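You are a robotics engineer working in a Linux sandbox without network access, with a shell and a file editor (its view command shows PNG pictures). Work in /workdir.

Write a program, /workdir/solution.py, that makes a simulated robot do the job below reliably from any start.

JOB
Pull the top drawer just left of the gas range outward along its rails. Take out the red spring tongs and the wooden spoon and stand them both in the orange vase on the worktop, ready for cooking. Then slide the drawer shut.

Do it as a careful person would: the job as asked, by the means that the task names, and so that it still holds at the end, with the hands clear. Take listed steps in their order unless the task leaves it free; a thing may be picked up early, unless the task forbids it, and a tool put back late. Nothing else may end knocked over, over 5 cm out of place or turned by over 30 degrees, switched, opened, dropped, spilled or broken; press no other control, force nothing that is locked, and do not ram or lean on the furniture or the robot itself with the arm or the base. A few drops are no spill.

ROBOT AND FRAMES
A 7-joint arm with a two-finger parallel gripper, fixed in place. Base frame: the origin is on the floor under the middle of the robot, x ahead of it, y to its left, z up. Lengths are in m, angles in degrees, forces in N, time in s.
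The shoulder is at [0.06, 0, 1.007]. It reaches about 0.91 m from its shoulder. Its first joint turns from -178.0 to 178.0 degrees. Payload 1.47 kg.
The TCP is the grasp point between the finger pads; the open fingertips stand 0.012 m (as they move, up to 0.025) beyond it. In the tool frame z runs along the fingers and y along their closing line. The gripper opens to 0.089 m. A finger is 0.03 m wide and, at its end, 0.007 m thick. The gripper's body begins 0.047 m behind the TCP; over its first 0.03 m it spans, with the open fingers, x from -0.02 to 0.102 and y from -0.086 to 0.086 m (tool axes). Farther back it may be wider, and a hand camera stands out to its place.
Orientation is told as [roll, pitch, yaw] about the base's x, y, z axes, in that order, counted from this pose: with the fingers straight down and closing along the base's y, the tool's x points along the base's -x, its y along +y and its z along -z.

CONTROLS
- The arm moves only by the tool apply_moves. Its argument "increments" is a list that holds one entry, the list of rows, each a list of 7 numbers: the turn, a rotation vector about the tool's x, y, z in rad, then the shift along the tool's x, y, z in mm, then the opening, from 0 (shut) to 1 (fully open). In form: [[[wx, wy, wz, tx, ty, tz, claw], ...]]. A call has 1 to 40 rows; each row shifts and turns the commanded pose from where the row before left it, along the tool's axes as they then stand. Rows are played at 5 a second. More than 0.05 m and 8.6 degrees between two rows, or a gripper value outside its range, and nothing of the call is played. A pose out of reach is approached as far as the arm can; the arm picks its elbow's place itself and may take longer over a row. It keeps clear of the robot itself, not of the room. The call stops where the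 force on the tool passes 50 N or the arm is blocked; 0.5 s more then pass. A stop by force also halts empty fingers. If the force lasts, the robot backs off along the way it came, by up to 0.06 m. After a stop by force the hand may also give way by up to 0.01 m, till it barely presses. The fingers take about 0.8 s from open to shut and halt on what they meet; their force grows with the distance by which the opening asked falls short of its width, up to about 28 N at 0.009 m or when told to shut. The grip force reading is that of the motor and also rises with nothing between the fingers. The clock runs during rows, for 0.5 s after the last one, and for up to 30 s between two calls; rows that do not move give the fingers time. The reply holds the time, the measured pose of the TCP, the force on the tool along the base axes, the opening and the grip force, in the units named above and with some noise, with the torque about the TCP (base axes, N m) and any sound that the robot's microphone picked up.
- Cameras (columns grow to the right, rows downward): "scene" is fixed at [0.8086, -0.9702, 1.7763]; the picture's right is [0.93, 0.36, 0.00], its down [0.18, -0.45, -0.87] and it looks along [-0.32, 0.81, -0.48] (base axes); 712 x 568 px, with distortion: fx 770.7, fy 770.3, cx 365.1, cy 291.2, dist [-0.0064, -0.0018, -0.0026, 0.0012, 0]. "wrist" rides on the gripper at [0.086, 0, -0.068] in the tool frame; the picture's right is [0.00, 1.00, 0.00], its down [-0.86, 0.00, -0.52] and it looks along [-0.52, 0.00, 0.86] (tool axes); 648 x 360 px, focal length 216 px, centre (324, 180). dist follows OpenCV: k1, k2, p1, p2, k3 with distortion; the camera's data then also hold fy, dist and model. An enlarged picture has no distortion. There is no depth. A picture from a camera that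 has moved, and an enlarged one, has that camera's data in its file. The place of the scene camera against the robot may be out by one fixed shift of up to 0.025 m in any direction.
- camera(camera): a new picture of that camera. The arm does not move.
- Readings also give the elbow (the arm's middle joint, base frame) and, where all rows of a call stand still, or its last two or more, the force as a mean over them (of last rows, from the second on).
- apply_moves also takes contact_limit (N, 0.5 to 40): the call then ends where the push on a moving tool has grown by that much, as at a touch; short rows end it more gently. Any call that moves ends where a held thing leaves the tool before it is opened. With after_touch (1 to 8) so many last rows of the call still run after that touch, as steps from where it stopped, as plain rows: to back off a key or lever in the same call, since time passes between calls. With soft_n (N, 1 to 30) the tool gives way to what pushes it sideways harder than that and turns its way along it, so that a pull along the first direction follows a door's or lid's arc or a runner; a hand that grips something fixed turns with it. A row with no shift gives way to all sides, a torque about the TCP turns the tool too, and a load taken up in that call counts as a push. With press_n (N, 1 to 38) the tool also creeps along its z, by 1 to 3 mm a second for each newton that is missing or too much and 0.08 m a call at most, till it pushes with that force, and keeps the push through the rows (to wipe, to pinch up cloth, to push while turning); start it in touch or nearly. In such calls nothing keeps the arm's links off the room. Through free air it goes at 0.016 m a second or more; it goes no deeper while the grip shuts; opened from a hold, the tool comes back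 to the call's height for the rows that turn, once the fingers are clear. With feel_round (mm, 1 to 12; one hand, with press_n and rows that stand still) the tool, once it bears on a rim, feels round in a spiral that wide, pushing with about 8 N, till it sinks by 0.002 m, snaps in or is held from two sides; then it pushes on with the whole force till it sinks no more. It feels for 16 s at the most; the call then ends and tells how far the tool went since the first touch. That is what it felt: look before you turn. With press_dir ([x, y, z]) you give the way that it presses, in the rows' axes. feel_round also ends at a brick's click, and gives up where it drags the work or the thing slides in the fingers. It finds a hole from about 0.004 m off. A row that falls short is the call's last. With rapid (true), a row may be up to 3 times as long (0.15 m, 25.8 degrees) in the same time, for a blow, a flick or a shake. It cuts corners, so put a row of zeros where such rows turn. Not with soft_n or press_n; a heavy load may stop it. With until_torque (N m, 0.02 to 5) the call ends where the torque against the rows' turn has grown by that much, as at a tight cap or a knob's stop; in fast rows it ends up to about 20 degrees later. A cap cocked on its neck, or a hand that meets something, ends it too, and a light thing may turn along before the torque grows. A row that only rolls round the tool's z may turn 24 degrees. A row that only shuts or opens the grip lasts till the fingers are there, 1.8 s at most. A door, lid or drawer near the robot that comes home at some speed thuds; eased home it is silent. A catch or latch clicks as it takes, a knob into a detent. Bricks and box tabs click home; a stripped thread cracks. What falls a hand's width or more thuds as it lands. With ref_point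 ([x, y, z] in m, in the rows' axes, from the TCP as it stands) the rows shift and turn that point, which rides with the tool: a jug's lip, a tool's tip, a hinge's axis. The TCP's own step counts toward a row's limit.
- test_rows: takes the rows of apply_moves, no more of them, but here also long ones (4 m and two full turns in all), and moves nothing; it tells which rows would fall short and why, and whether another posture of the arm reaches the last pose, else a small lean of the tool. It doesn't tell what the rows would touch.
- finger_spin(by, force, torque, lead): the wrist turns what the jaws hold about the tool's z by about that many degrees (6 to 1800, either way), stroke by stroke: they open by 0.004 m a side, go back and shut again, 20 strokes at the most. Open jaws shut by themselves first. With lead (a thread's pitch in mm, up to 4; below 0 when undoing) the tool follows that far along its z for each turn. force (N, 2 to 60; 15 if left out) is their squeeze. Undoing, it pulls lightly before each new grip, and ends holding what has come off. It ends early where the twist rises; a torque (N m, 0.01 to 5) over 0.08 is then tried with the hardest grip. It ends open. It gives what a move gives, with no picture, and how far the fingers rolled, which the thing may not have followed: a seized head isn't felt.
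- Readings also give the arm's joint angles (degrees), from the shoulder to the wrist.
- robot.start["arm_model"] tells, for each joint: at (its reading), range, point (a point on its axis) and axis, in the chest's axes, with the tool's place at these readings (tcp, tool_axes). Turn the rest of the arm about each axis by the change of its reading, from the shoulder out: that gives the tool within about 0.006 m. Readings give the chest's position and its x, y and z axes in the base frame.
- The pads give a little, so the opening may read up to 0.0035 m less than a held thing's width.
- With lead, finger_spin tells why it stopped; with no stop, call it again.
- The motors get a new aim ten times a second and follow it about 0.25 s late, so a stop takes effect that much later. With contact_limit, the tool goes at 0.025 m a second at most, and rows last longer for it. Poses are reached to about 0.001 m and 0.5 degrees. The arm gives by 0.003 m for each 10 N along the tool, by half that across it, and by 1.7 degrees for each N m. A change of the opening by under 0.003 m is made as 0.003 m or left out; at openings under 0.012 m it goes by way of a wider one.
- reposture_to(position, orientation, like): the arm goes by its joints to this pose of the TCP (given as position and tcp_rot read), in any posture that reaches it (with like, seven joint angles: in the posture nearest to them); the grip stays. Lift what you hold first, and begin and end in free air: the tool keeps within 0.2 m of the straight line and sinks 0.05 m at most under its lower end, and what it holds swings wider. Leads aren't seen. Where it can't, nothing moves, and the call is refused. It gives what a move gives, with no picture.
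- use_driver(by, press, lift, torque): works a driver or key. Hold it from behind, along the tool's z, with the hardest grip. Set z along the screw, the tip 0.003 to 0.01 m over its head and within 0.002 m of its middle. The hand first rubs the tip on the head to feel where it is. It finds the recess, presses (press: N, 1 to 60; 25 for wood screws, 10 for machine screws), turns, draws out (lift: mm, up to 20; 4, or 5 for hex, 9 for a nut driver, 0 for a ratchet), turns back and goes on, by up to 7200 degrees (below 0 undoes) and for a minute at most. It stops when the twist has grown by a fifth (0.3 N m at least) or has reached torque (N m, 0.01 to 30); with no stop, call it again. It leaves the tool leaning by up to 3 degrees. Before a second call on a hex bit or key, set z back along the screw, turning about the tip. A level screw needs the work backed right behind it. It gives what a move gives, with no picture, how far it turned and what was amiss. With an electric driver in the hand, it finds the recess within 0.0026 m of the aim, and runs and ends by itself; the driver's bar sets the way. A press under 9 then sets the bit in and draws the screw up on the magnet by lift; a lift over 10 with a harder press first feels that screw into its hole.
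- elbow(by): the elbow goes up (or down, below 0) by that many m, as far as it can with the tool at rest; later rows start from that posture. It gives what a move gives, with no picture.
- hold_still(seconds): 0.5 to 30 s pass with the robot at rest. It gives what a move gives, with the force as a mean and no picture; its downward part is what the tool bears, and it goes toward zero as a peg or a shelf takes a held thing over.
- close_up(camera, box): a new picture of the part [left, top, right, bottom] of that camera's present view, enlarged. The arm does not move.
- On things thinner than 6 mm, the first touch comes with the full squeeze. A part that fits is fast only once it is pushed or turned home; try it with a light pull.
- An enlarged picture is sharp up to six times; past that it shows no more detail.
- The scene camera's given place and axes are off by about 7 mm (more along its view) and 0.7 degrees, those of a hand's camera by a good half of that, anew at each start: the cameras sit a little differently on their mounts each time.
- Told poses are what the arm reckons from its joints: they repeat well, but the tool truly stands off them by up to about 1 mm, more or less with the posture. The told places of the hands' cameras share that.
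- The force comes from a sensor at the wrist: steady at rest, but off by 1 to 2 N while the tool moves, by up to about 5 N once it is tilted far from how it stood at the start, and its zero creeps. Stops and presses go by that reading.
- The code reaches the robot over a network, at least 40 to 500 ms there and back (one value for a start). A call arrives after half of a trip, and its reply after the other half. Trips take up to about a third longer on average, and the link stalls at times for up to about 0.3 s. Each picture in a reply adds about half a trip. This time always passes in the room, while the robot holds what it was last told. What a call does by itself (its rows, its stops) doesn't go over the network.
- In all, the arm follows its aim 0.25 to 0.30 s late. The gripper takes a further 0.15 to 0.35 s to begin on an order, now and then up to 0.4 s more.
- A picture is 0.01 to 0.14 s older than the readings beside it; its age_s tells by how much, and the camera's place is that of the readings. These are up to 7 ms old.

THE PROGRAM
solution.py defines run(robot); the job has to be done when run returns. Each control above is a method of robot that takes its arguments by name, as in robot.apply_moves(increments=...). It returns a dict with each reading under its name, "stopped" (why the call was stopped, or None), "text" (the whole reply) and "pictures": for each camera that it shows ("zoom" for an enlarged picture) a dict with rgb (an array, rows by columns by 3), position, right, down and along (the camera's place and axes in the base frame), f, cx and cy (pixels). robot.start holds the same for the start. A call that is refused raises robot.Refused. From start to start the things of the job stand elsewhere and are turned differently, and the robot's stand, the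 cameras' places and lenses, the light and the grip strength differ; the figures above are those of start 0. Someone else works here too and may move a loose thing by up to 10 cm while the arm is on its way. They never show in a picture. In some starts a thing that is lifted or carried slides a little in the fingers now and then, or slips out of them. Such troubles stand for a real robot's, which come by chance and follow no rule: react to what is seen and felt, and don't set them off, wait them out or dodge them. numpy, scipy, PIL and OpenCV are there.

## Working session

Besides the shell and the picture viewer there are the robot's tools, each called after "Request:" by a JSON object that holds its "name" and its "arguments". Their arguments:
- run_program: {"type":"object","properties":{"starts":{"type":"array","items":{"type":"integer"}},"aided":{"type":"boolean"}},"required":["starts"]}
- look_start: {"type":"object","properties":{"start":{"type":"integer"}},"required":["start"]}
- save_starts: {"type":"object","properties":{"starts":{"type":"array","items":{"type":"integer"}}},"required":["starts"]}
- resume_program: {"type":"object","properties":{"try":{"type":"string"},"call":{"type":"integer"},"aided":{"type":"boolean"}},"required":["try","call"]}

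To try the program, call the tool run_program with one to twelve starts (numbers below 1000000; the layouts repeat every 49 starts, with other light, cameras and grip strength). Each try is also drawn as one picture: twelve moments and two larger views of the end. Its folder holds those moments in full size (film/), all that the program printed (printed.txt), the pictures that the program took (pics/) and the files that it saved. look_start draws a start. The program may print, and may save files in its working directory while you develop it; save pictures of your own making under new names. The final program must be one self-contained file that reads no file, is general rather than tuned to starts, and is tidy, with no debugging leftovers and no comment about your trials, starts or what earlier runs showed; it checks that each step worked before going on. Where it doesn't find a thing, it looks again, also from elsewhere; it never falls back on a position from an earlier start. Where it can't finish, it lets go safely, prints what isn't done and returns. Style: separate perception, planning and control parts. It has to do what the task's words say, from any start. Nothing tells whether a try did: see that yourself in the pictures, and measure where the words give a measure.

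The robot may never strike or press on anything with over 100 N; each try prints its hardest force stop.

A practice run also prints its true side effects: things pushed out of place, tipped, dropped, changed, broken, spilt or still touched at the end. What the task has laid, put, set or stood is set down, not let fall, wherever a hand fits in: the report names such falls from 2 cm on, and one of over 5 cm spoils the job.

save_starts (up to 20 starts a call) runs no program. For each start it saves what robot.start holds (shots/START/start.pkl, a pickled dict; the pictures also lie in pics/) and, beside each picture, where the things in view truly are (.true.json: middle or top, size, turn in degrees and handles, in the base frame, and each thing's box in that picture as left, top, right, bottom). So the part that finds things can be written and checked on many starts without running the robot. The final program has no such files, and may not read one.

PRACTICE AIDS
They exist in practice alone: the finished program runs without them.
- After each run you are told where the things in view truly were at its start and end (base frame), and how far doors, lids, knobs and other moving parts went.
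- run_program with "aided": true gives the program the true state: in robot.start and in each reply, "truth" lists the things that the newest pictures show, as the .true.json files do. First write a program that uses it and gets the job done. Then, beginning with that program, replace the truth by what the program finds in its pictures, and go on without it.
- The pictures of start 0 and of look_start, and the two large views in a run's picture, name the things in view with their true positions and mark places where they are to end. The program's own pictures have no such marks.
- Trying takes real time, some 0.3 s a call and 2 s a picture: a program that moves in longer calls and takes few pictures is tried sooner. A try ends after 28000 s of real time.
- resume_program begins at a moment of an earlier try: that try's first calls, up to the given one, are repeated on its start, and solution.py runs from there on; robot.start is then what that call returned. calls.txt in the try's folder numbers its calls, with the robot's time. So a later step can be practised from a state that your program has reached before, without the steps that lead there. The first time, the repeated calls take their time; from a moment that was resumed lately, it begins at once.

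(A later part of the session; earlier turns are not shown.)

```bash
cd /workdir; cat src/30_view.py src/32_room.py
```

```text
# ======================================================================
# Perception: pictures
# ======================================================================

def search(score, spans, steps, rounds=4):
    """The numbers within plus or minus the spans that score best, found on ever finer grids, and their score."""
    steps = np.array(steps, float)
    reach = np.round(np.array(spans) / steps)
    best = np.zeros(len(steps))
    for _ in range(rounds):
        axes = [np.arange(-count, count + 1) * step for count, step in zip(reach, steps)]
        trials = best + np.stack(np.meshgrid(*axes), -1).reshape(-1, len(steps))
        scores = np.concatenate([score(part) for part in np.array_split(trials, len(trials) // 500 + 1)])
        best, steps, reach = trials[np.argmax(scores)], steps / 2.5, np.minimum(reach, 2)
    return best, scores.max()


def ramp(values, low, high):
    return np.clip((values - low) / (high - low), 0, 1)


def box_corners(low, high):
    return np.array(list(product(*zip(low, high))), float)


class View:
    """A picture with its camera, and how deep each pixel sees before something known is in the way."""

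    def __init__(self, picture, tool=None, width=None):
        self.rgb = np.asarray(picture["rgb"])
        axes = np.column_stack([picture["right"], picture["down"], picture["along"]])
        self.camera = Pose(np.array(picture["position"], float), Rotation.from_matrix(axes).as_matrix())
        self.focal = np.array([picture["f"], picture.get("fy", picture["f"])], float)
        self.centre = np.array([picture["cx"], picture["cy"]], float) - 0.5
        self.dist = np.array(picture.get("dist", np.zeros(5)), float)
        self.size = np.array(self.rgb.shape[1::-1])
        self.tool, self.width = tool, width
        self.doubt = 0.004 if tool is None else 0.0008
        self.depth = np.full(self.rgb.shape[:2], np.inf, np.float32)

    def correct(self, error):
        """Puts the camera where it truly is: shifted along its own axes and rolled about its line of sight."""
        self.camera = self.camera.carry(Pose(error[:3], turn(error[3] * UP)))

    def project(self, points):
        """Pixels and depths of the points; those behind the camera land far outside the picture."""
        local = self.camera.to_local(points)
        flat = local[..., :2] / np.maximum(local[..., 2:], 1e-4)
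        if self.dist.any():
            k1, k2, p1, p2, k3 = self.dist
            x, y = np.moveaxis(np.clip(flat, -2, 2), -1, 0)
            square = x * x + y * y
            scale = 1 + square * (k1 + square * (k2 + square * k3))
            flat = np.stack([x * scale + 2 * p1 * x * y + p2 * (square + 2 * x * x),
                             y * scale + 2 * p2 * x * y + p1 * (square + 2 * y * y)], -1)
        return np.where(local[..., 2:] > 1e-3, flat * self.focal + self.centre, -1e4), local[..., 2]

    def rays(self, pixels):
        """The way that each pixel's ray goes for one unit of depth."""
        flat = (np.asarray(pixels, float) - self.centre) / self.focal
        return np.concatenate([flat, np.ones_like(flat[..., :1])], -1) @ self.camera.R.T

    def sample(self, image, points):
        """The image's values at the points, and which points the picture shows."""
        pixels, depths = self.project(points)
        inside = ((pixels >= 0) & (pixels <= self.size - 1)).all(-1)
        x, y = np.moveaxis(np.clip(pixels, 0, self.size - 1), -1, 0)
        values = ndimage.map_coordinates(image, [y, x], order=1, mode="nearest")
        return values, inside & (depths < self.depth[(y + 0.5).astype(int), (x + 0.5).astype(int)])

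    def cover_hull(self, corners, depth=None):
        """Notes what a small convex body hides."""
        pixels, depths = self.project(corners)
        if (depths > 0.004).sum() > 2:
            patch = np.zeros(self.depth.shape, np.uint8)
            cv2.fillConvexPoly(patch, cv2.convexHull(np.round(pixels[depths > 0.004]).astype(np.int32)), 1)
            np.minimum(self.depth, depths.min() if depth is None else depth, out=self.depth, where=patch > 0)

    def cover_spheres(self, spheres):
        circle = np.array([heading(angle) for angle in np.arange(10) * np.pi / 5])
        for *centre, radius in spheres:
            self.cover_hull(centre + radius * circle @ tool_axes(centre - self.camera.p, [0.3, 0.2, 1]).T)

    def cover_boxes(self, frame, boxes):
        """Notes what boxes hide, which are told in the frame's axes."""
        rays = self.rays(np.stack(np.meshgrid(*map(np.arange, self.size)), -1)) @ frame.R + 1e-9
        for box in boxes:
            low, high = (np.array(box) - frame.to_local(self.camera.p))[:, None, None] / rays
            enters, leaves = np.minimum(low, high).max(-1), np.maximum(low, high).min(-1)
            np.minimum(self.depth, enters, out=self.depth, where=(enters < leaves) & (enters > 0))

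    def cover_hand(self):
        for corners in finger_hulls(self.width):
            self.cover_hull(self.tool.to_base(corners))

    def cover_tongs(self, pose):
        """Leaves out the pixels of the tongs, whose arms could be taken for the spoon's handle."""
        for side in (-1, 1):
            corners = box_corners((0, -0.005, -0.012), (TONGS.length, 0.005, 0.012))
            corners[:, 1] += side * tongs_spread(corners[:, 0])
            self.cover_hull(pose.to_base(corners), 0.0)

    def cover_vase(self, vase):
        """Leaves out the vase's pixels, against which nothing red or wooden can be told."""
        rings = np.array([[vase + (radius + 0.004) * heading(angle) + height * UP for angle in np.arange(16) * np.pi / 8]
                          for height, radius in VASE_PROFILE])
        for lower, upper in zip(rings, rings[1:]):
            self.cover_hull(np.vstack([lower, upper]), 0.0)

    def cover_kitchen(self, kitchen):
        self.cover_boxes(kitchen.frame, [((WORKTOP_EDGE_U, WORKTOP_END_V, FRONT_TOP_Z), (0.7, 1.5, WORKTOP_Z))])
        self.cover_boxes(kitchen.frame.shifted(-kitchen.pull * kitchen.u), DRAWER_PARTS["front"] + DRAWER_PARTS["walls"])
        self.cover_vase(kitchen.vase)
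        if TONGS.name in kitchen.standing:
            self.cover_tongs(kitchen.standing[TONGS.name].pose)

    @cached_property
    def grey(self):
        return cv2.GaussianBlur(self.rgb.mean(2).astype(np.float32), (0, 0), 0.7)

    @cached_property
    def logs(self):
        """The logarithms of red, green and blue, whose differences do not change with the light's strength."""
        return np.log(cv2.GaussianBlur(self.rgb.astype(np.float32), (0, 0), 0.6) + 5).transpose(2, 0, 1)

    @cached_property
    def warmth(self):
        """How much redder than green each pixel is, beyond what the picture's white surfaces are."""
        red, green, blue = self.logs
        return red - green - np.median((red - green)[blue >= np.percentile(blue, 85)])

    @cached_property
    def white(self):
        """From 0 to 1, how like the picture's white surfaces each pixel is; wood counts as dark."""
        red, _, blue = self.logs
        lightest = blue >= np.percentile(blue, 92)
        tint = red - blue - np.median((red - blue)[lightest])
        return ramp(blue - np.median(blue[lightest]) - 3 * np.maximum(tint - 0.12, 0), -1.1, -0.1)

    @cached_property
    def orange(self):
        return ramp(self.warmth, 0.14, 0.36) * ramp(self.grey, 12, 25)


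def finger_hulls(width):
    """Corners, in the tool frame, of the bodies that the hand camera sees of its own gripper."""
    half, tip = width / 2, fingertip_reach(width)
    hulls = [box_corners((-0.04, -0.04, -0.056), (0.0375, 0.04, -0.0495))]
    for side in (-1, 1):
        hulls += [box_corners((-0.016, half, tip - 0.046), (0.016, half + 0.008, tip + 0.001)) * [1, side, 1],
                  box_corners((-0.016, half + 0.002, tip - 0.046), (0.017, half + 0.012, tip - 0.018)) * [1, side, 1],
                  box_corners((-0.016, half + 0.003, tip - 0.075), (0.02, half + 0.022, tip - 0.037)) * [1, side, 1],
                  box_corners((-0.016, half + 0.003, tip - 0.075), (0.02, half + 0.04, tip - 0.052)) * [1, side, 1]]
    return hulls


@lru_cache(maxsize=None)
def blank_view(width):
    """What the hand camera could see, in the tool's frame."""
    right, down, along = WRIST_AXES.T
    view = View({"rgb": np.zeros((*WRIST_SIZE[::-1], 3), np.uint8), "position": CAMERA_PLACE,
                 "right": right, "down": down, "along": along,
                 "f": 1.08 * WRIST_FOCAL, "cx": WRIST_SIZE[0] / 2, "cy": WRIST_SIZE[1] / 2},
                Pose(np.zeros(3), np.eye(3)), width)
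    view.cover_hand()
    return view


def shown_share(tool, points, width):
    """How many of the points the hand camera would show with the tool at this pose."""
    view = blank_view(round(width, 2))
    return view.sample(view.depth, tool.to_local(points))[1].mean()


class Outline(NamedTuple):
    """Points along edges, each with the direction to the edge's lighter side."""
    points: np.ndarray
    sides: np.ndarray

    @classmethod
    def of(cls, *edges):
        """From edges given as first point, last point, number of points and direction."""
        return cls(np.vstack([np.linspace(first, last, count) for first, last, count, _ in edges]),
                   np.vstack([np.tile(unit(side), (count, 1)) for _, _, count, side in edges]))

    def flanks(self, reach):
        return np.array([self.points + reach * self.sides, self.points - reach * self.sides])


def contrast(view, image, flanks):
    """How much lighter the image is on the first of flanks[..., 2, point] than on the second; 0 where unseen."""
    values, shown = view.sample(image, flanks)
    return (values[..., 0, :] - values[..., 1, :]) * shown.all(-2), shown.all(-2)


def finger_outline(width):
    half, tip = width / 2 + 0.0005, fingertip_reach(width) - 0.0002
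    near, far, back = 0.015, -0.015, half + 0.0065
    one = Outline.of(((near, half + 0.002, tip), (near, back - 0.001, tip), 6, (0, 0, 1)),
                     ((near - 0.004, half, tip), (far + 0.005, half, tip), 8, (0, -1, 0)),
                     ((far, half, tip - 0.006), (far, half, tip - 0.03), 8, (0, -1, 0)),
                     ((near, back, tip - 0.002), (near, back, tip - 0.015), 6, (0, 1, 0)))
    return Outline(*(np.vstack([part, part * [1, -1, 1]]) for part in one))


def hand_camera_error(views):
    """The hand camera's shift (in its own axes) and roll on its mount, from where it sees the fingers.

    Also tells how clearly the fainter of the two fingers stands out.
    """
    def steps(errors):
        total = 0
        for view in views:
            told = view.camera.to_local(view.tool.to_base(finger_outline(view.width).flanks(0.0005)))
            seen = told - errors[:, None, None, :3]
            seen = seen - errors[:, 3, None, None, None] * np.cross(UP, seen)
            total = total + contrast(view, view.grey, view.camera.to_base(seen))[0]
        return total.reshape(len(errors), 2, -1).mean(-1)

    def score(errors):
        return np.sqrt(np.maximum(steps(errors), 0) + 5).sum(1) * (1 - 150 * (errors ** 2).sum(1))

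    error = search(score, [0.011, 0.011, 0.012, 0], [0.0007, 0.0007, 0.002, 1], 1)[0]
    error = error + search(lambda changes: score(error + changes), [0.001, 0.001, 0.002, 0.018], [0.0005, 0.0005, 0.001, 0.006])[0]
    return error, steps(error[None]).min()


# ======================================================================
# Perception: the vase, the worktop and the drawer
# ======================================================================

VASE_LEVELS = np.linspace(0, VASE_HEIGHT, 30)
VASE_RADII = np.interp(VASE_LEVELS, *VASE_PROFILE.T)


def beside_vase(eye, points, vase):
    """How far the rays from the eye through points[..., point] pass outside the vase; negative if they meet it."""
    rays = unit(points - eye)[..., None, :]
    rings = np.stack(np.broadcast_arrays(vase[..., 0:1], vase[..., 1:2], WORKTOP_Z + VASE_LEVELS), -1) - eye
    rings = rings[..., None, :, :]
    misses = (rings * rays).sum(-1, keepdims=True) * rays - rings
    across = unit(np.cross(rays, UP + 1e-6))
    sideways, upward = (misses * across).sum(-1), (misses * np.cross(across, rays)).sum(-1)
    flattening = np.maximum(np.abs(rays[..., 2]), 0.12)
    scaled = np.hypot(sideways, upward / flattening) + 1e-9
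    return ((scaled - VASE_RADII) * scaled / (np.hypot(sideways, upward / flattening ** 2) + 1e-9)).min(-1)


def vase_match(view, vase, shifts, spread):
    """How well the orange in the picture fills the vase's silhouette when that is shifted; 1 at best."""
    middle = np.array([*vase[:2], WORKTOP_Z + VASE_HEIGHT / 2])
    axes = tool_axes(middle - view.camera.p, UP + 0.01)
    cells = np.arange(-0.15, 0.15, max(0.004, spread / 3))
    points = middle + np.stack(np.meshgrid(cells, cells), -1).reshape(-1, 2) @ axes[:, :2].T
    outside = beside_vase(view.camera.p, points, vase)
    near = np.abs(outside) < spread
    inside = 1 - 2 * ramp(outside[near], -0.002, 0.002)
    values, shown = view.sample(view.orange, points[near] + shifts[:, None])
    return ((2 * values - 1) * inside * shown).sum(1) / np.maximum(shown.sum(1), 0.6 * len(inside))


def fit_vase(view, guess, span):
    """The vase's place on the worktop near the guess, and how well it fits."""
    vase, match = np.array([*guess[:2], WORKTOP_Z]), 0.0
    for span, spread in ((span, 0.03), (0.008, 0.012), (0.003, 0.008)):
        shift, match = search(lambda shifts: vase_match(view, vase, shifts @ np.eye(3)[:2], spread),
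                              [span] * 2, [min(span / 3, 0.008)] * 2, 3)
        vase = vase + [*shift, 0]
    return vase, match


def find_vase(view):
    """The place of the orange patch that is most like the vase, or None."""
    _, _, stats, centres = cv2.connectedComponentsWithStats(((view.warmth > 0.5) & (view.grey > 25)).astype(np.uint8))
    largest = [1 + i for i in np.argsort(-stats[1:, cv2.CC_STAT_AREA])[:4] if stats[1 + i, cv2.CC_STAT_AREA] > 150]
    guesses = [view.camera.p + ray * (WORKTOP_Z + 0.08 - view.camera.p[2]) / min(ray[2], -1e-3)
               for ray in view.rays(centres[largest])]
    fits = [fit_vase(view, guess, 0.07) for guess in guesses if np.linalg.norm(guess[:2]) < 1.3]
    vase, match = max(fits, key=lambda fit: fit[1], default=(None, 0))
    return vase if match > 0.35 else None


def scene_camera_offset(view, vase):
    """How far the scene camera stands off its told place, from where it sees the vase, and how well that fits."""
    across = tool_axes(vase + VASE_HEIGHT / 2 * UP - view.camera.p, UP)[:, :2].T
    offset, match = search(lambda shifts: vase_match(view, vase, -shifts @ across, 0.025), [0.06] * 2, [0.006] * 2)
    return offset @ across, match


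WORKTOP_OUTLINE = Outline.of(
    ((WORKTOP_EDGE_U, WORKTOP_END_V + 0.02, WORKTOP_Z), (WORKTOP_EDGE_U, 0.28, WORKTOP_Z), 24, (1, 0, 0)),
    ((0.04, WORKTOP_END_V, WORKTOP_Z), (0.50, WORKTOP_END_V, WORKTOP_Z), 24, (0, 1, 0)))
CUPBOARD_OUTLINE = Outline.of(((FRONT_U[0], -0.18, PLINTH_Z), (FRONT_U[0], 0.6, PLINTH_Z), 12, (-2, 0, 1)),
                              ((FRONT_U[0], WORKTOP_END_V, 0.15), (FRONT_U[0], WORKTOP_END_V, 0.7), 12, (0, 1, 0)))


def on_trial(places, points):
    """Points told in the kitchen's axes, for each of the kitchen's trial places (x, y and angle)."""
    x, y, angle = places.T.reshape(3, -1, *[1] * (points.ndim - 1))
    u, v, z = np.moveaxis(points, -1, 0)
    return np.stack(np.broadcast_arrays(x + u * np.cos(angle) - v * np.sin(angle),
                                        y + u * np.sin(angle) + v * np.cos(angle), z), -1)


def kitchen_match(view, image, places, reach):
    """How well each trial place explains the light worktop and cupboards beside the dark range and floor."""
    light = np.array([(u, v, WORKTOP_Z) for u in (0.035, 0.12, 0.25, 0.42) for v in (-0.18, -0.1, 0.05, 0.22)])
    dark = np.array([(u, v, WORKTOP_Z + 0.02) for u in (0.07, 0.18, 0.3, 0.45) for v in (-0.26, -0.36, -0.55)])
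    match = 0
    for points, sign in ((light, 1), (dark, -1)):
        values, shown = view.sample(image, on_trial(places, points))
        match = match + (sign * (2 * ramp(values, -1.1, -0.4) - 1) * shown).mean(-1)
    front, end = np.split(contrast(view, image, on_trial(places, WORKTOP_OUTLINE.flanks(reach)))[0], 2, -1)
    cupboards = contrast(view, image, on_trial(places, CUPBOARD_OUTLINE.flanks(1.5 * reach)))[0]
    x, y = (view.camera.p[:2] - places[:, :2]).T
    facing = ramp(x * np.cos(places[:, 2]) + y * np.sin(places[:, 2]), 0.03, -0.08)
    return (match + np.clip(end, -1, 1).mean(-1) + (1 - facing) * np.clip(2 * front, -1, 1).mean(-1)
            + facing * (np.clip(np.minimum(5 * front, 2.5 - 2.5 * front), -1, 1).mean(-1) + np.clip(2 * cupboards, -1, 1).mean(-1)))


def find_kitchen(views, vase):
    """Roughly the kitchen's place (x, y and angle), given that the vase stands on the worktop."""
    images = [np.log(cv2.GaussianBlur(view.grey, (0, 0), 1.2) + 10) for view in views]
    images = [image - np.percentile(image[np.isinf(view.depth)], 92) for view, image in zip(views, images)]

    def score(places, reach):
        return sum(kitchen_match(view, image, places, reach) for view, image in zip(views, images))

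    u, v, angle = (axis.ravel() for axis in np.meshgrid(
        np.arange(0.04, 0.60, 0.025), np.arange(-0.17, 0.45, 0.025), np.radians(np.arange(0, 360, 4))))
    places = np.column_stack([vase[0] - u * np.cos(angle) + v * np.sin(angle),
                              vase[1] - u * np.sin(angle) - v * np.cos(angle), angle])
    places = places[places[:, 0] * np.cos(angle) + places[:, 1] * np.sin(angle) > 0.15]
    scores = np.concatenate([score(part, 0.025) for part in np.array_split(places, len(places) // 2000 + 1)])
    fits = [(search(lambda shifts: score(place + shifts, 0.015), [0.024, 0.024, 0.05], [0.008, 0.008, 0.017], 2), place)
            for place in places[np.argsort(-scores)[:16]]]
    (shift, match), place = max(fits, key=lambda fit: fit[0][1])
    return place + shift, match


def fit_kitchen(view, place, span):
    """The kitchen's place from the worktop's front edge and end, and how clearly each of the two shows."""
    image = np.log(view.grey + 10)
    for image, reach, span, step in ((image, 0.005, span, 0.004), (view.grey / 100, 0.0015, 0.004, 0.001)):
        def steps(places):
            return contrast(view, image, on_trial(places, WORKTOP_OUTLINE.flanks(reach)))[0]

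        place = place + search(lambda shifts: steps(place + shifts).mean(-1), [span, span, 2.5 * span], [step, step, 2.5 * step], 3)[0]
    return place, (steps(place[None]) > 0.15).reshape(2, -1).mean(1)


def measure_pull(view, kitchen, span):
    """How far the drawer is out, from the outer edge of its white front, or None if that does not show."""
    view.cover_boxes(kitchen.frame, [FURNITURE["worktop"]])
    flanks = Outline.of(((FRONT_U[0], -0.2, FRONT_TOP_Z), (FRONT_U[0], 0.2, FRONT_TOP_Z), 40, (1, 0, 0))).flanks(0.0015)

    def steps(pulls):
        points = kitchen.frame.to_base(flanks) - pulls[:, :, None, None] * kitchen.u
        return contrast(view, view.white, points)[0]

    pull = kitchen.pull + search(lambda changes: steps(kitchen.pull + changes).mean(-1), [span], [0.001], 2)[0]
    return float(pull[0]) if (steps(pull[None]) > 0.4).sum() >= 9 else None
```

```bash
cd /workdir; cat src/34_things.py; cat /tmp/t_held.py; cat dev/hovlib.py; cat /tmp/t_rooms.py
```

```text
# ======================================================================
# Perception: the utensils
# ======================================================================

class Looks:
    """How a utensil is told in a picture.

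    Its coloured parts are strips of ribs (x, y, z, half the width, half the height) and ends (x, y, z, way outward,
    weight). The colour is a function of the logarithms of red, green and blue that is higher on it than around it,
    by about the step.
    """

    def __init__(self, strips, ends, colour, step):
        self.ribs, self.ends = np.vstack(strips), np.array(ends, float)
        self.slopes = np.vstack([np.gradient(strip, strip[:, 0], axis=0) for strip in strips])
        self.colour, self.step = colour, step


def strip(x, half_width, half_height, y=0.0, z=0.0):
    return np.column_stack(np.broadcast_arrays(x, y, z, half_width, half_height))


def oval(x, middle, half_length):
    return np.sqrt(1 - ((x - middle) / half_length) ** 2)


def spoon_looks():
    handle, bowl = np.arange(0.012, 0.21, 0.008), np.arange(0.224, 0.295, 0.007)
    radius = 0.0064 - 0.0078 * handle
    return Looks([strip(handle, radius, radius), strip(bowl, 0.024 * oval(bowl, 0.257, 0.042), 0.005, z=0.003)],
                 [(0.0, 0, 0, -1, 4), (0.299, 0, 0.004, 1, 3)],
                 lambda red, green, blue: red - (green + blue) / 2 - 3 * ramp(red - green, 0.8, 1.3), 0.15)


def tongs_looks():
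    arm, paddle = np.arange(0.05, 0.18, 0.009), np.arange(0.236, 0.275, 0.006)
    strips = [strip(x, 0.002, half_height, side * tongs_spread(x)) for side in (-1, 1)
              for x, half_height in ((arm, 0.0095), (paddle, 0.015 * oval(paddle, 0.258, 0.028)))]
    ends = [(x, side * tongs_spread(x), 0, way, 1.5) for x, way in ((0.184, 1), (0.228, -1), (0.28, 1)) for side in (-1, 1)]
    return Looks(strips + [strip([0.006, 0.0225], [0.007, 0.008], [0.003, 0.009])], ends + [(0.0, 0, 0, -1, 3)],
                 lambda red, green, blue: red - green, 0.45)


def turner_looks():
    return Looks([strip(np.arange(0.015, 0.12, 0.008), 0.010, 0.008), strip(np.arange(0.13, 0.225, 0.012), 0.0045, 0.003),
                  strip(np.arange(0.25, 0.32, 0.008), 0.036, 0.002)],
                 [(-0.002, 0, 0, -1, 4), (0.326, 0, 0, 1, 2)], lambda red, green, blue: blue - 1.5 * red, 0.35)


LOOKS = {SPOON.name: spoon_looks(), TONGS.name: tongs_looks(), TURNER.name: turner_looks()}


def rib_spans(ribs, eye):
    """The direction across each rib as it is seen from the eye, and half its width that way."""
    across = unit(np.cross(eye - ribs[:, :3], [1, 0, 0]))
    return across, np.linalg.norm(across[..., 1:] * ribs[:, 3:], axis=-1, keepdims=True)


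class Sighting(NamedTuple):
    """A utensil's pose, with the weight of its marks that show clearly and of those that could."""
    pose: Pose
    clear: float
    shown: float

    @property
    def sure(self):
        return self.clear > max(0.45 * self.shown, 8)

    @property
    def merit(self):
        return self.clear - 0.55 * self.shown


class Matcher:
    """Fits poses of one kind of utensil to pictures. A posing is a function that makes poses of rows of numbers."""

    def __init__(self, kind, views):
        self.kind, self.looks, self.views = kind, LOOKS[kind.name], views
        self.images = [self.looks.colour(*view.logs) for view in views]

    def _marks(self, view, image, p, R, slack):
        """For each pose, the weight of the ribs and ends that show clearly, and the weight of those that could."""
        ribs, ends = self.looks.ribs, self.looks.ends
        eye = np.einsum("ni,nij->nj", view.camera.p - p, R)[:, None]
        centres, (across, half) = ribs[:, :3], rib_spans(ribs, eye)
        slack = max(slack, 1.2 * np.linalg.norm(eye[0, 0] - centres.mean(0)) / view.focal[0])
        pairs = [[centres + side * across * np.maximum(half - slack, 0), centres + side * across * (half + slack)]
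                 for side in (-1, 1)]
        tips, outward = ends[:, :3], 1.3 * slack * np.outer(ends[:, 3], [1, 0, 0])
        pairs.append([np.broadcast_to(tips + sign * outward, (len(p), *tips.shape)) for sign in (-1, 1)])
        flanks = np.stack([np.concatenate(part, 1) for part in zip(*pairs)], 1)
        steps, shown = contrast(view, image, flanks @ R.transpose(0, 2, 1)[:, None] + p[:, None, None])
        left, right, tip = np.split(np.tanh(steps / self.looks.step), [len(ribs), 2 * len(ribs)], 1)
        left_shown, right_shown, tip_shown = np.split(shown, [len(ribs), 2 * len(ribs)], 1)
        squareness = 1 - unit(eye - np.vstack([centres, tips]))[..., 0] ** 2
        weights = squareness * np.hstack([2.0 * (left_shown & right_shown), ends[:, 4] * tip_shown])
        clear = np.hstack([np.minimum(left, right) + 0.25 * np.abs(left - right), tip])
        return (weights * clear).sum(1), weights.sum(1)

    def evidence(self, p, R, slack, shifts=None):
        shifts = np.zeros((len(self.views), 3)) if shifts is None else shifts
        return np.sum([self._marks(view, image, p + shift, R, slack)
                       for view, image, shift in zip(self.views, self.images, shifts)], 0)

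    def sighting(self, posing, numbers, shifts=None):
        p, R = posing(numbers[None])
        return Sighting(Pose(p[0], R[0]), *map(float, self.evidence(p, R, 0.003, shifts)[:, 0]))

    def fit(self, posing, spans, steps, doubt=1.0, reach=2):
        """The numbers within the spans that fit best, found on grids."""
        spans, steps, best, usual = np.array(spans), np.array(steps), np.zeros(len(spans)), 0.5

        def score(numbers, slack):
            clear, shown = self.evidence(*posing(numbers), slack)
            return clear - usual * shown - doubt * ((numbers / spans) ** 2).sum(1)

        for slack, span, step in ((0.003, spans, steps), (0.0012, reach ** 2 * steps / 2, steps / 2)):
            best = best + search(lambda changes: score(best + changes, slack), span, step, 2)[0]
            clear, shown = self.evidence(*posing(best[None]), 0.0012)
            usual = 0.85 * clear[0] / max(shown[0], 1)
        return best

    def _edges(self, view, image, pose, reach):
        """Points of the outline in the utensil's frame, each with the plane through the camera in which it shows.

        A plane is given by its normal, which is the longer the more exactly the edge can be told.
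        """
        looks, eye = self.looks, pose.to_local(view.camera.p)
        here, next_to = (np.vstack([ribs[:, :3] + side * np.multiply(*rib_spans(ribs, eye)) for side in (-1, 1)])
                         for ribs in (looks.ribs, looks.ribs + 0.001 * looks.slopes))
        across = rib_spans(looks.ribs, eye)[0]
        points = np.vstack([here, looks.ends[:, :3]])
        tangents = np.vstack([next_to - here, np.cross(looks.ends[:, :3] - eye, [1, 0, 0])])
        outward = np.vstack([-across, across, np.outer(looks.ends[:, 3], [2, 0, 0])])
        pixel = np.linalg.norm(eye - points, axis=1) / view.focal[0]
        offsets = np.linspace(-reach, reach, 41)
        tried = points[:, None] + offsets[:, None] * outward[:, None]
        flank = (np.maximum(pixel, 0.0004)[:, None] * outward)[:, None]
        steps, shown = contrast(view, image, pose.to_base(np.stack([tried - flank, tried + flank], 1)))
        best = np.argmax(steps * (1 - 0.3 * (offsets / reach) ** 2), 1)
        normals = unit(np.cross(tried[np.arange(len(points)), best] - eye, tangents))
        clarity = ramp(steps.max(1) / looks.step, 0.25, 0.8) * shown.all(1)
        return points, normals @ pose.R.T * (clarity / np.hypot(0.0007, 0.7 * pixel))[:, None]

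    def refine(self, posing, numbers, doubts):
        """The Sighting that the edges near the outline make of the numbers, each expected within its doubt of zero.

        Each camera is allowed to be a little off its place, too.
        """
        doubts = np.concatenate([doubts, np.repeat([view.doubt for view in self.views], 3)])
        count, state = len(numbers), np.pad(numbers, (0, 3 * len(self.views)))

        def poses(state):
            p, R = posing(state[None, :count])
            return [Pose(p[0] + shift, R[0]) for shift in state[count:].reshape(-1, 3)]

        def misses(state, edges):
            parts = [np.arcsinh(((pose.to_base(points) - view.camera.p) * normals).sum(1))
                     for view, pose, (points, normals) in zip(self.views, poses(state), edges)]
            return np.concatenate(parts + [state / doubts])

        for reach, doubted in ((0.004, 1.5), (0.003, 0.5), (0.002, 0)):
            edges = [self._edges(view, image, pose, reach + doubted * view.doubt)
                     for view, image, pose in zip(self.views, self.images, poses(state))]
            state = least_squares(misses, state, x_scale=doubts, ftol=1e-3, args=(edges,)).x
        return self.sighting(posing, state[:count], state[count:].reshape(-1, 3))


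def fit_lying(matcher, thing, span, place=None):
    """A lying utensil's pose near the one given, which may shift by the span and turn about a place along it."""
    pivot = np.array([thing.kind.length / 2 if place is None else place, 0, 0])

    def posing(numbers):
        R = turn(numbers[:, 2:] * UP) @ thing.pose.R
        return thing.pose.to_base(pivot + np.pad(numbers[:, :2], ((0, 0), (0, 1)))) - R @ pivot, R

    return matcher.sighting(posing, matcher.fit(posing, [3 * span, span, 6 * span], [0.004, 0.002, 0.016]))


def ridge_marks(maps, shift, step):
    """From -1 to 1, how far each cell of the maps stands out from the two that lie the shift away; 0 where unseen."""
    marks = 0
    for values, shown in maps:
        sides = np.maximum(np.roll(values, shift, (0, 1)), np.roll(values, -shift, (0, 1)))
        raised = cv2.dilate(ramp(values - sides, 0, step).astype(np.float32), np.ones((3, 3)))
        marks = marks + (2 * raised - 1) * (shown & np.roll(shown, shift, (0, 1)) & np.roll(shown, -shift, (0, 1)))
    return marks


def find_lying(views, kind, kitchen, support):
    """The surest Sighting of a utensil that lies on the drawer's floor or on the worktop, or None."""
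    if support == "floor":
        level, low, high = TRAY_FLOOR_Z, (TRAY_U - kitchen.pull, -TRAY_HALF), (0.56 - kitchen.pull, TRAY_HALF)
    else:
        level, low, high = WORKTOP_Z, (-0.1, WORKTOP_END_V - 0.1), (0.62, 0.5)
    cell, matcher = 0.002, Matcher(kind, views)
    cells = np.stack(np.meshgrid(*(np.arange(first - 0.02, last + 0.02, cell) for first, last in zip(low, high))), -1)
    points = kitchen.frame.to_base(np.pad(cells, ((0, 0), (0, 0), (0, 1)), constant_values=level + kind.rest))
    maps = [view.sample(image, points) for view, image in zip(views, matcher.images)]
    ribs = matcher.looks.ribs[matcher.looks.ribs[:, 3] <= 0.01]
    spots = np.vstack([ribs[:, :2], [(-0.012, 0), (-0.02, 0), (-0.028, 0)]]) - (kind.length / 2, 0)
    weights = np.concatenate([np.ones(len(ribs)), np.full(3, -0.5)])
    flank, reach = max(np.median(ribs[:, 3]) + 0.005, 0.01), int((kind.length / 2 + 0.035) / cell)
    guesses = []
    for angle in np.radians(np.arange(0, 360, 3)):
        axes = turn(angle * UP)[:2, :2]
        marks = ridge_marks(maps, np.round(axes[::-1, 1] * flank / cell).astype(int), matcher.looks.step)
        kernel = np.zeros((2 * reach + 1,) * 2, np.float32)
        columns, rows = np.round(spots @ axes.T / cell).astype(int).T + reach
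        np.add.at(kernel, (rows, columns), weights)
        room = np.abs(axes[:, 0]) * (kind.length / 2 - 0.012)
        fits = ((cells > low + room) & (cells < high - room)).all(-1)
        scores = np.where(fits, cv2.filter2D(marks, -1, kernel, borderType=cv2.BORDER_CONSTANT), 0)
        best = np.unravel_index(np.argmax(scores), scores.shape)
        guesses.append((scores[best], angle, points[best]))
    peaks = [guess for before, guess, after in zip(guesses[-1:] + guesses, guesses, guesses[1:] + guesses)
             if guess[0] >= max(before[0], after[0], 2)]
    sightings = [fit_lying(matcher, Thing.lying(kind, middle, kitchen.angle + angle, level), 0.008)
                 for _, angle, middle in sorted(peaks, key=lambda guess: -guess[0])[:5]]
    return max((sighting for sighting in sightings if sighting.sure), key=lambda sighting: sighting.merit, default=None)


def fit_held(views, kind, tool, held):
    """The Sighting of a utensil that may have slid along the pads, or swivelled between them, since it was gripped."""
    pinch = np.array([0.0, 0.0, held.to_base([np.dot(-held.p, held.R[:, 0]), 0, 0])[2]])
    axis = held.R[:, 0]

    def posing(numbers):
        slide, sink, swivel, aside, skew, roll = np.pad(numbers, ((0, 0), (0, 6 - numbers.shape[1]))).T[..., None]
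        turns = turn(swivel * [0, 1, 0]) @ turn(skew * held.R[:, 2] + roll * axis)
        p = pinch + sink * UP + aside * [0, 1, 0] + (turns @ (held.p + slide * axis - pinch)[..., None])[..., 0]
        return tool.to_base(p), tool.R @ turns @ held.R

    guesses = [np.zeros(3)] + [Matcher(kind, [view]).fit(posing, [0.06, 0.009, 0.5], [0.005, 0.003, 0.025], 4.0) for view in views]
    matcher, doubts = Matcher(kind, views), [0.015, 0.0015, 0.1, 0.0005, 0.02, 0.02 if kind is TONGS else 0.15]
    sightings = [matcher.refine(posing, np.pad(guess, (0, 3)), doubts) for guess in guesses]
    expected = tool.to_base(held.p)
    return max(sightings, key=lambda sighting: sighting.merit - 60 * np.linalg.norm(sighting.pose.p - expected))


def disc(radius, step):
    """Points of a square grid that lie within the radius."""
    cells = np.arange(-radius // step, radius // step + 2) * step
    return [(x, y) for x, y in product(cells, cells) if np.hypot(x, y) <= radius]


def standing_poses(vase, numbers):
    """Poses of a utensil in the vase.

    They are given by its offsets (ahead and aside) at the neck and at the foot, its foot's rise and the way it faces.
    """
    ahead, aside = turn(numbers[:, 5:] * UP).transpose(2, 0, 1)[:2]
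    neck = vase + numbers[:, 0:1] * ahead + numbers[:, 1:2] * aside + (VASE_NECK_Z - WORKTOP_Z) * UP
    foot = vase + numbers[:, 2:3] * ahead + numbers[:, 3:4] * aside + (VASE_FLOOR_Z - WORKTOP_Z + numbers[:, 4:5]) * UP
    axis = unit(neck - foot)
    side = unit(np.cross(ahead, axis))
    return foot, np.stack([axis, side, np.cross(axis, side)], -1)


def fit_leaning_tongs(matcher, vase, pose):
    """The Sighting of tongs, near the pose, that lean freely: with both arms against the vase's neck."""
    lean = pose.R[:, 2] * -np.sign(pose.R[2, 2])
    usual = np.array([0.0085, 0, -0.016, 0, -0.003, np.arctan2(lean[1], lean[0])])
    free = np.eye(6)[[2, 3, 5]]
    start = matcher.fit(lambda numbers: standing_poses(vase, usual + numbers @ free), [0.02, 0.01, 0.3], [0.004, 0.003, 0.05])
    return matcher.refine(lambda numbers: standing_poses(vase, usual + numbers), start @ free,
                          [0.001, 0.001, 0.008, 0.004, 0.0007, 0.3])


def find_standing(views, kind, vase):
    """The Sighting of a utensil that stands in the vase, or None."""
    matcher = Matcher(kind, views)
    facings = np.radians(np.arange(0, 180, 30 if kind is SPOON else 12))
    trials = np.array([(*neck, *foot, rise, facing) for neck, foot, rise, facing
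                       in product(disc(kind.prop + 0.003, 0.006), disc(0.033, 0.009), (0.0, 0.025), facings)])
    clear, shown = np.concatenate([matcher.evidence(*standing_poses(vase, part), 0.006)
                                   for part in np.array_split(trials, len(trials) // 400)], 1)
    steps = np.array([0.003, 0.003, 0.005, 0.005, 0.008, 0.1])
    posing = partial(standing_poses, vase)
    doubts = [kind.prop / 2, kind.prop / 2, 0.02, 0.02, 0.01, 10]
    sightings = [matcher.refine(posing, trial + matcher.fit(lambda numbers: posing(trial + numbers), steps, steps, 0.1, 1), doubts)
                 for trial in trials[np.argsort(0.3 * shown - clear)[:4]]]
    best = max((sighting for sighting in sightings if sighting.sure), key=lambda sighting: sighting.merit, default=None)
    leaning = best and kind is TONGS and fit_leaning_tongs(matcher, vase, best.pose)
    return leaning if leaning and leaning.merit > best.merit - 0.15 * best.shown else best


def find_each(kinds, views, find):
    """The utensils, by name, that the function finds; the tongs' pixels are left out for those after them."""
    things = {}
    for kind in kinds:
        sighting = find(views, kind)
        if sighting:
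            things[kind.name] = Thing(kind, sighting.pose)
            for view in views if kind is TONGS else ():
                view.cover_tongs(sighting.pose)
    return things


exec(open('/workdir/dev/hovlib.py').read())
last=None
for h in [h for h in HS if 'spoon' in h['plan']][int(sys.argv[1])::2]:
    kind,tool,W,Z,g,vase,t=setup(h)
    if g is None: continue
    P=true=spoon_truth(tool,g,t)
    if P.p[2]<1.09: continue
    nom=tool.carry(g.held); s=fit_held([Z,W],kind,tool,g.held)
    side=abs(unit(tool.p-Z.camera.p)@tool.R[:,1]); e=lambda Q:str(np.round(nom.to_local(Q.p)*1e3).astype(int).tolist()).replace(' ','')
    err=np.round((s.pose.p-P.p)@nom.R*1e3).astype(int)
    print('%s#%d %s side%.2f true%s err%s'%(h['run'][9:],h['n'],h['plan'].split("stand ")[1].split(' r')[0],side,e(P),str(err.tolist()).replace(' ','')),'' if s.sure else 'UNSURE',flush=True)
exec(open('/workdir/dev/states.py').read())
exec('def overlay'+open('/workdir/dev/data.py').read().split('def overlay')[1].split('def scene_setup')[0])
H=pickle.load(open('/tmp/hov.pkl','rb'))
G={k.name:utensil_grips(k,(0.19,0.2) if k is SPOON else (0.195,0.215,0.25)) for k in (SPOON,TONGS)}
def short(g): d=gdesc(g).split(); return ' '.join([d[0]]+d[2:])
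def setup(h):
    kind=TONGS if 'tongs' in h['plan'] else SPOON; tool=tool_of(h['read']); w=h['read']['grip_width']; s=int(h['run'].split('start')[1]); arm=Arm(start_of(s%49))
    W=View(h['wrist'],tool,w); W.correct(h['cam']); W.cover_hand(); Z=View(h['zoom']); Z.camera=Z.camera.shifted(h['scene'])
    Z.cover_spheres(np.vstack([np.column_stack([arm.shape_at(np.radians(h['read']['joint angles'])[None])[0][0],arm.radii]),tool.place(hand_shape(w)),MAST]))
    vase=np.array([*h['truth']['vase']['centre'][:2],WORKTOP_Z])
    for v in (W,Z): v.cover_vase(vase)
    gs=[g for g in G[kind.name] if short(g).replace('t-0','t0')+"'" in h['plan'].replace('t-0','t0')]; t=h['truth'][kind.name]
    g=min(gs,key=lambda g:np.linalg.norm(tool.carry(g.held).to_base([.117 if kind is TONGS else .09,0,0])-t['handles'][0])) if gs else None
    return kind,tool,W,Z,g,vase,t
def spoon_truth(tool,g,t):
    x=unit(np.array(t['centre'])-t['handles'][0]); x=unit(x-tool.R[:,1]*(x@tool.R[:,1])); z=np.cross(x,(tool.R@g.held.R)[:,1])
    return Pose((np.array(t['centre'])+t['handles'][0])/2-.1195*x,np.column_stack([x,np.cross(z,x),z]))
HS=[h for h in H if 'stand' in h['plan']]
MARKS={'tongs':np.array([[.117,0,0],[.149,.0145,0]]),'wooden spoon':np.array([[.09,0,0],[.1495,0,.002]])}
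def truth_pose(kind,tool,g,t):
    from scipy.optimize import least_squares
    pin=np.array([0,0,g.held.to_base([np.dot(-g.held.p,g.held.R[:,0]),0,0])[2]])
    def P(n):
        T=turn(n[3:6]); return tool.carry(Pose(pin+n[:3]+T@(g.held.p-pin),T@g.held.R))
    r=least_squares(lambda n:np.r_[(P(n).to_base(MARKS[kind.name])-[t['handles'][0],t['centre']]).ravel()/.0008,n/[.03,.0005,.0025,.02,.3,.05]],np.zeros(6),x_scale=.01)
    return P(r.x),r.x
exec(open('/workdir/dev/states.py').read())
for run in sorted(r for r in os.listdir('/workdir/runs') if r[:3] in ('015',)):
    SS=[S for S in states(run) if S['what']=='move' and S['kind']==SPOON.name and S['ok'] and S['standing']]
    if not SS: continue
    S=SS[0]; k,m,q,kind,_=restore(run,S); k.snags=np.zeros((0,4)); t0=time.time()
    rooms=vase_rooms(m,kind); t1=time.time()-t0
    out=[]
    for g in [g for g in utensil_grips(kind,(.19,),(0,20),(0,))][:6]:
        V=vase_visits(m,kind,g,rooms)
        if not V: out.append('-'); continue
        v=V[0]; path=[p.carry(g.held) for p in subdivide(v.way_in[HOVER_STEP:],.005)]; T=k.standing['tongs'].pose.place(tongs_shape(.5)); SH=beads((.006,0,0),(.22,0,0),.006,.4)
        gaps=np.array([sphere_gaps(p.to_base(SH[:,:3]),T[:,:3],T[:,3])-SH[:,3] for p in path])
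        hand=m.path_gap(v.way_in,hand_shape(g.width))
        out.append('%s %.0f/%.0f/%.0f c%.1f'%(gdesc(g).split(' ',2)[2][:-3],gaps[:,:6].min()*1e3,gaps.min()*1e3,hand*1e3,v.cost))
    print(run[4:],'%.1fs'%t1,' | '.join(out),flush=True)
```

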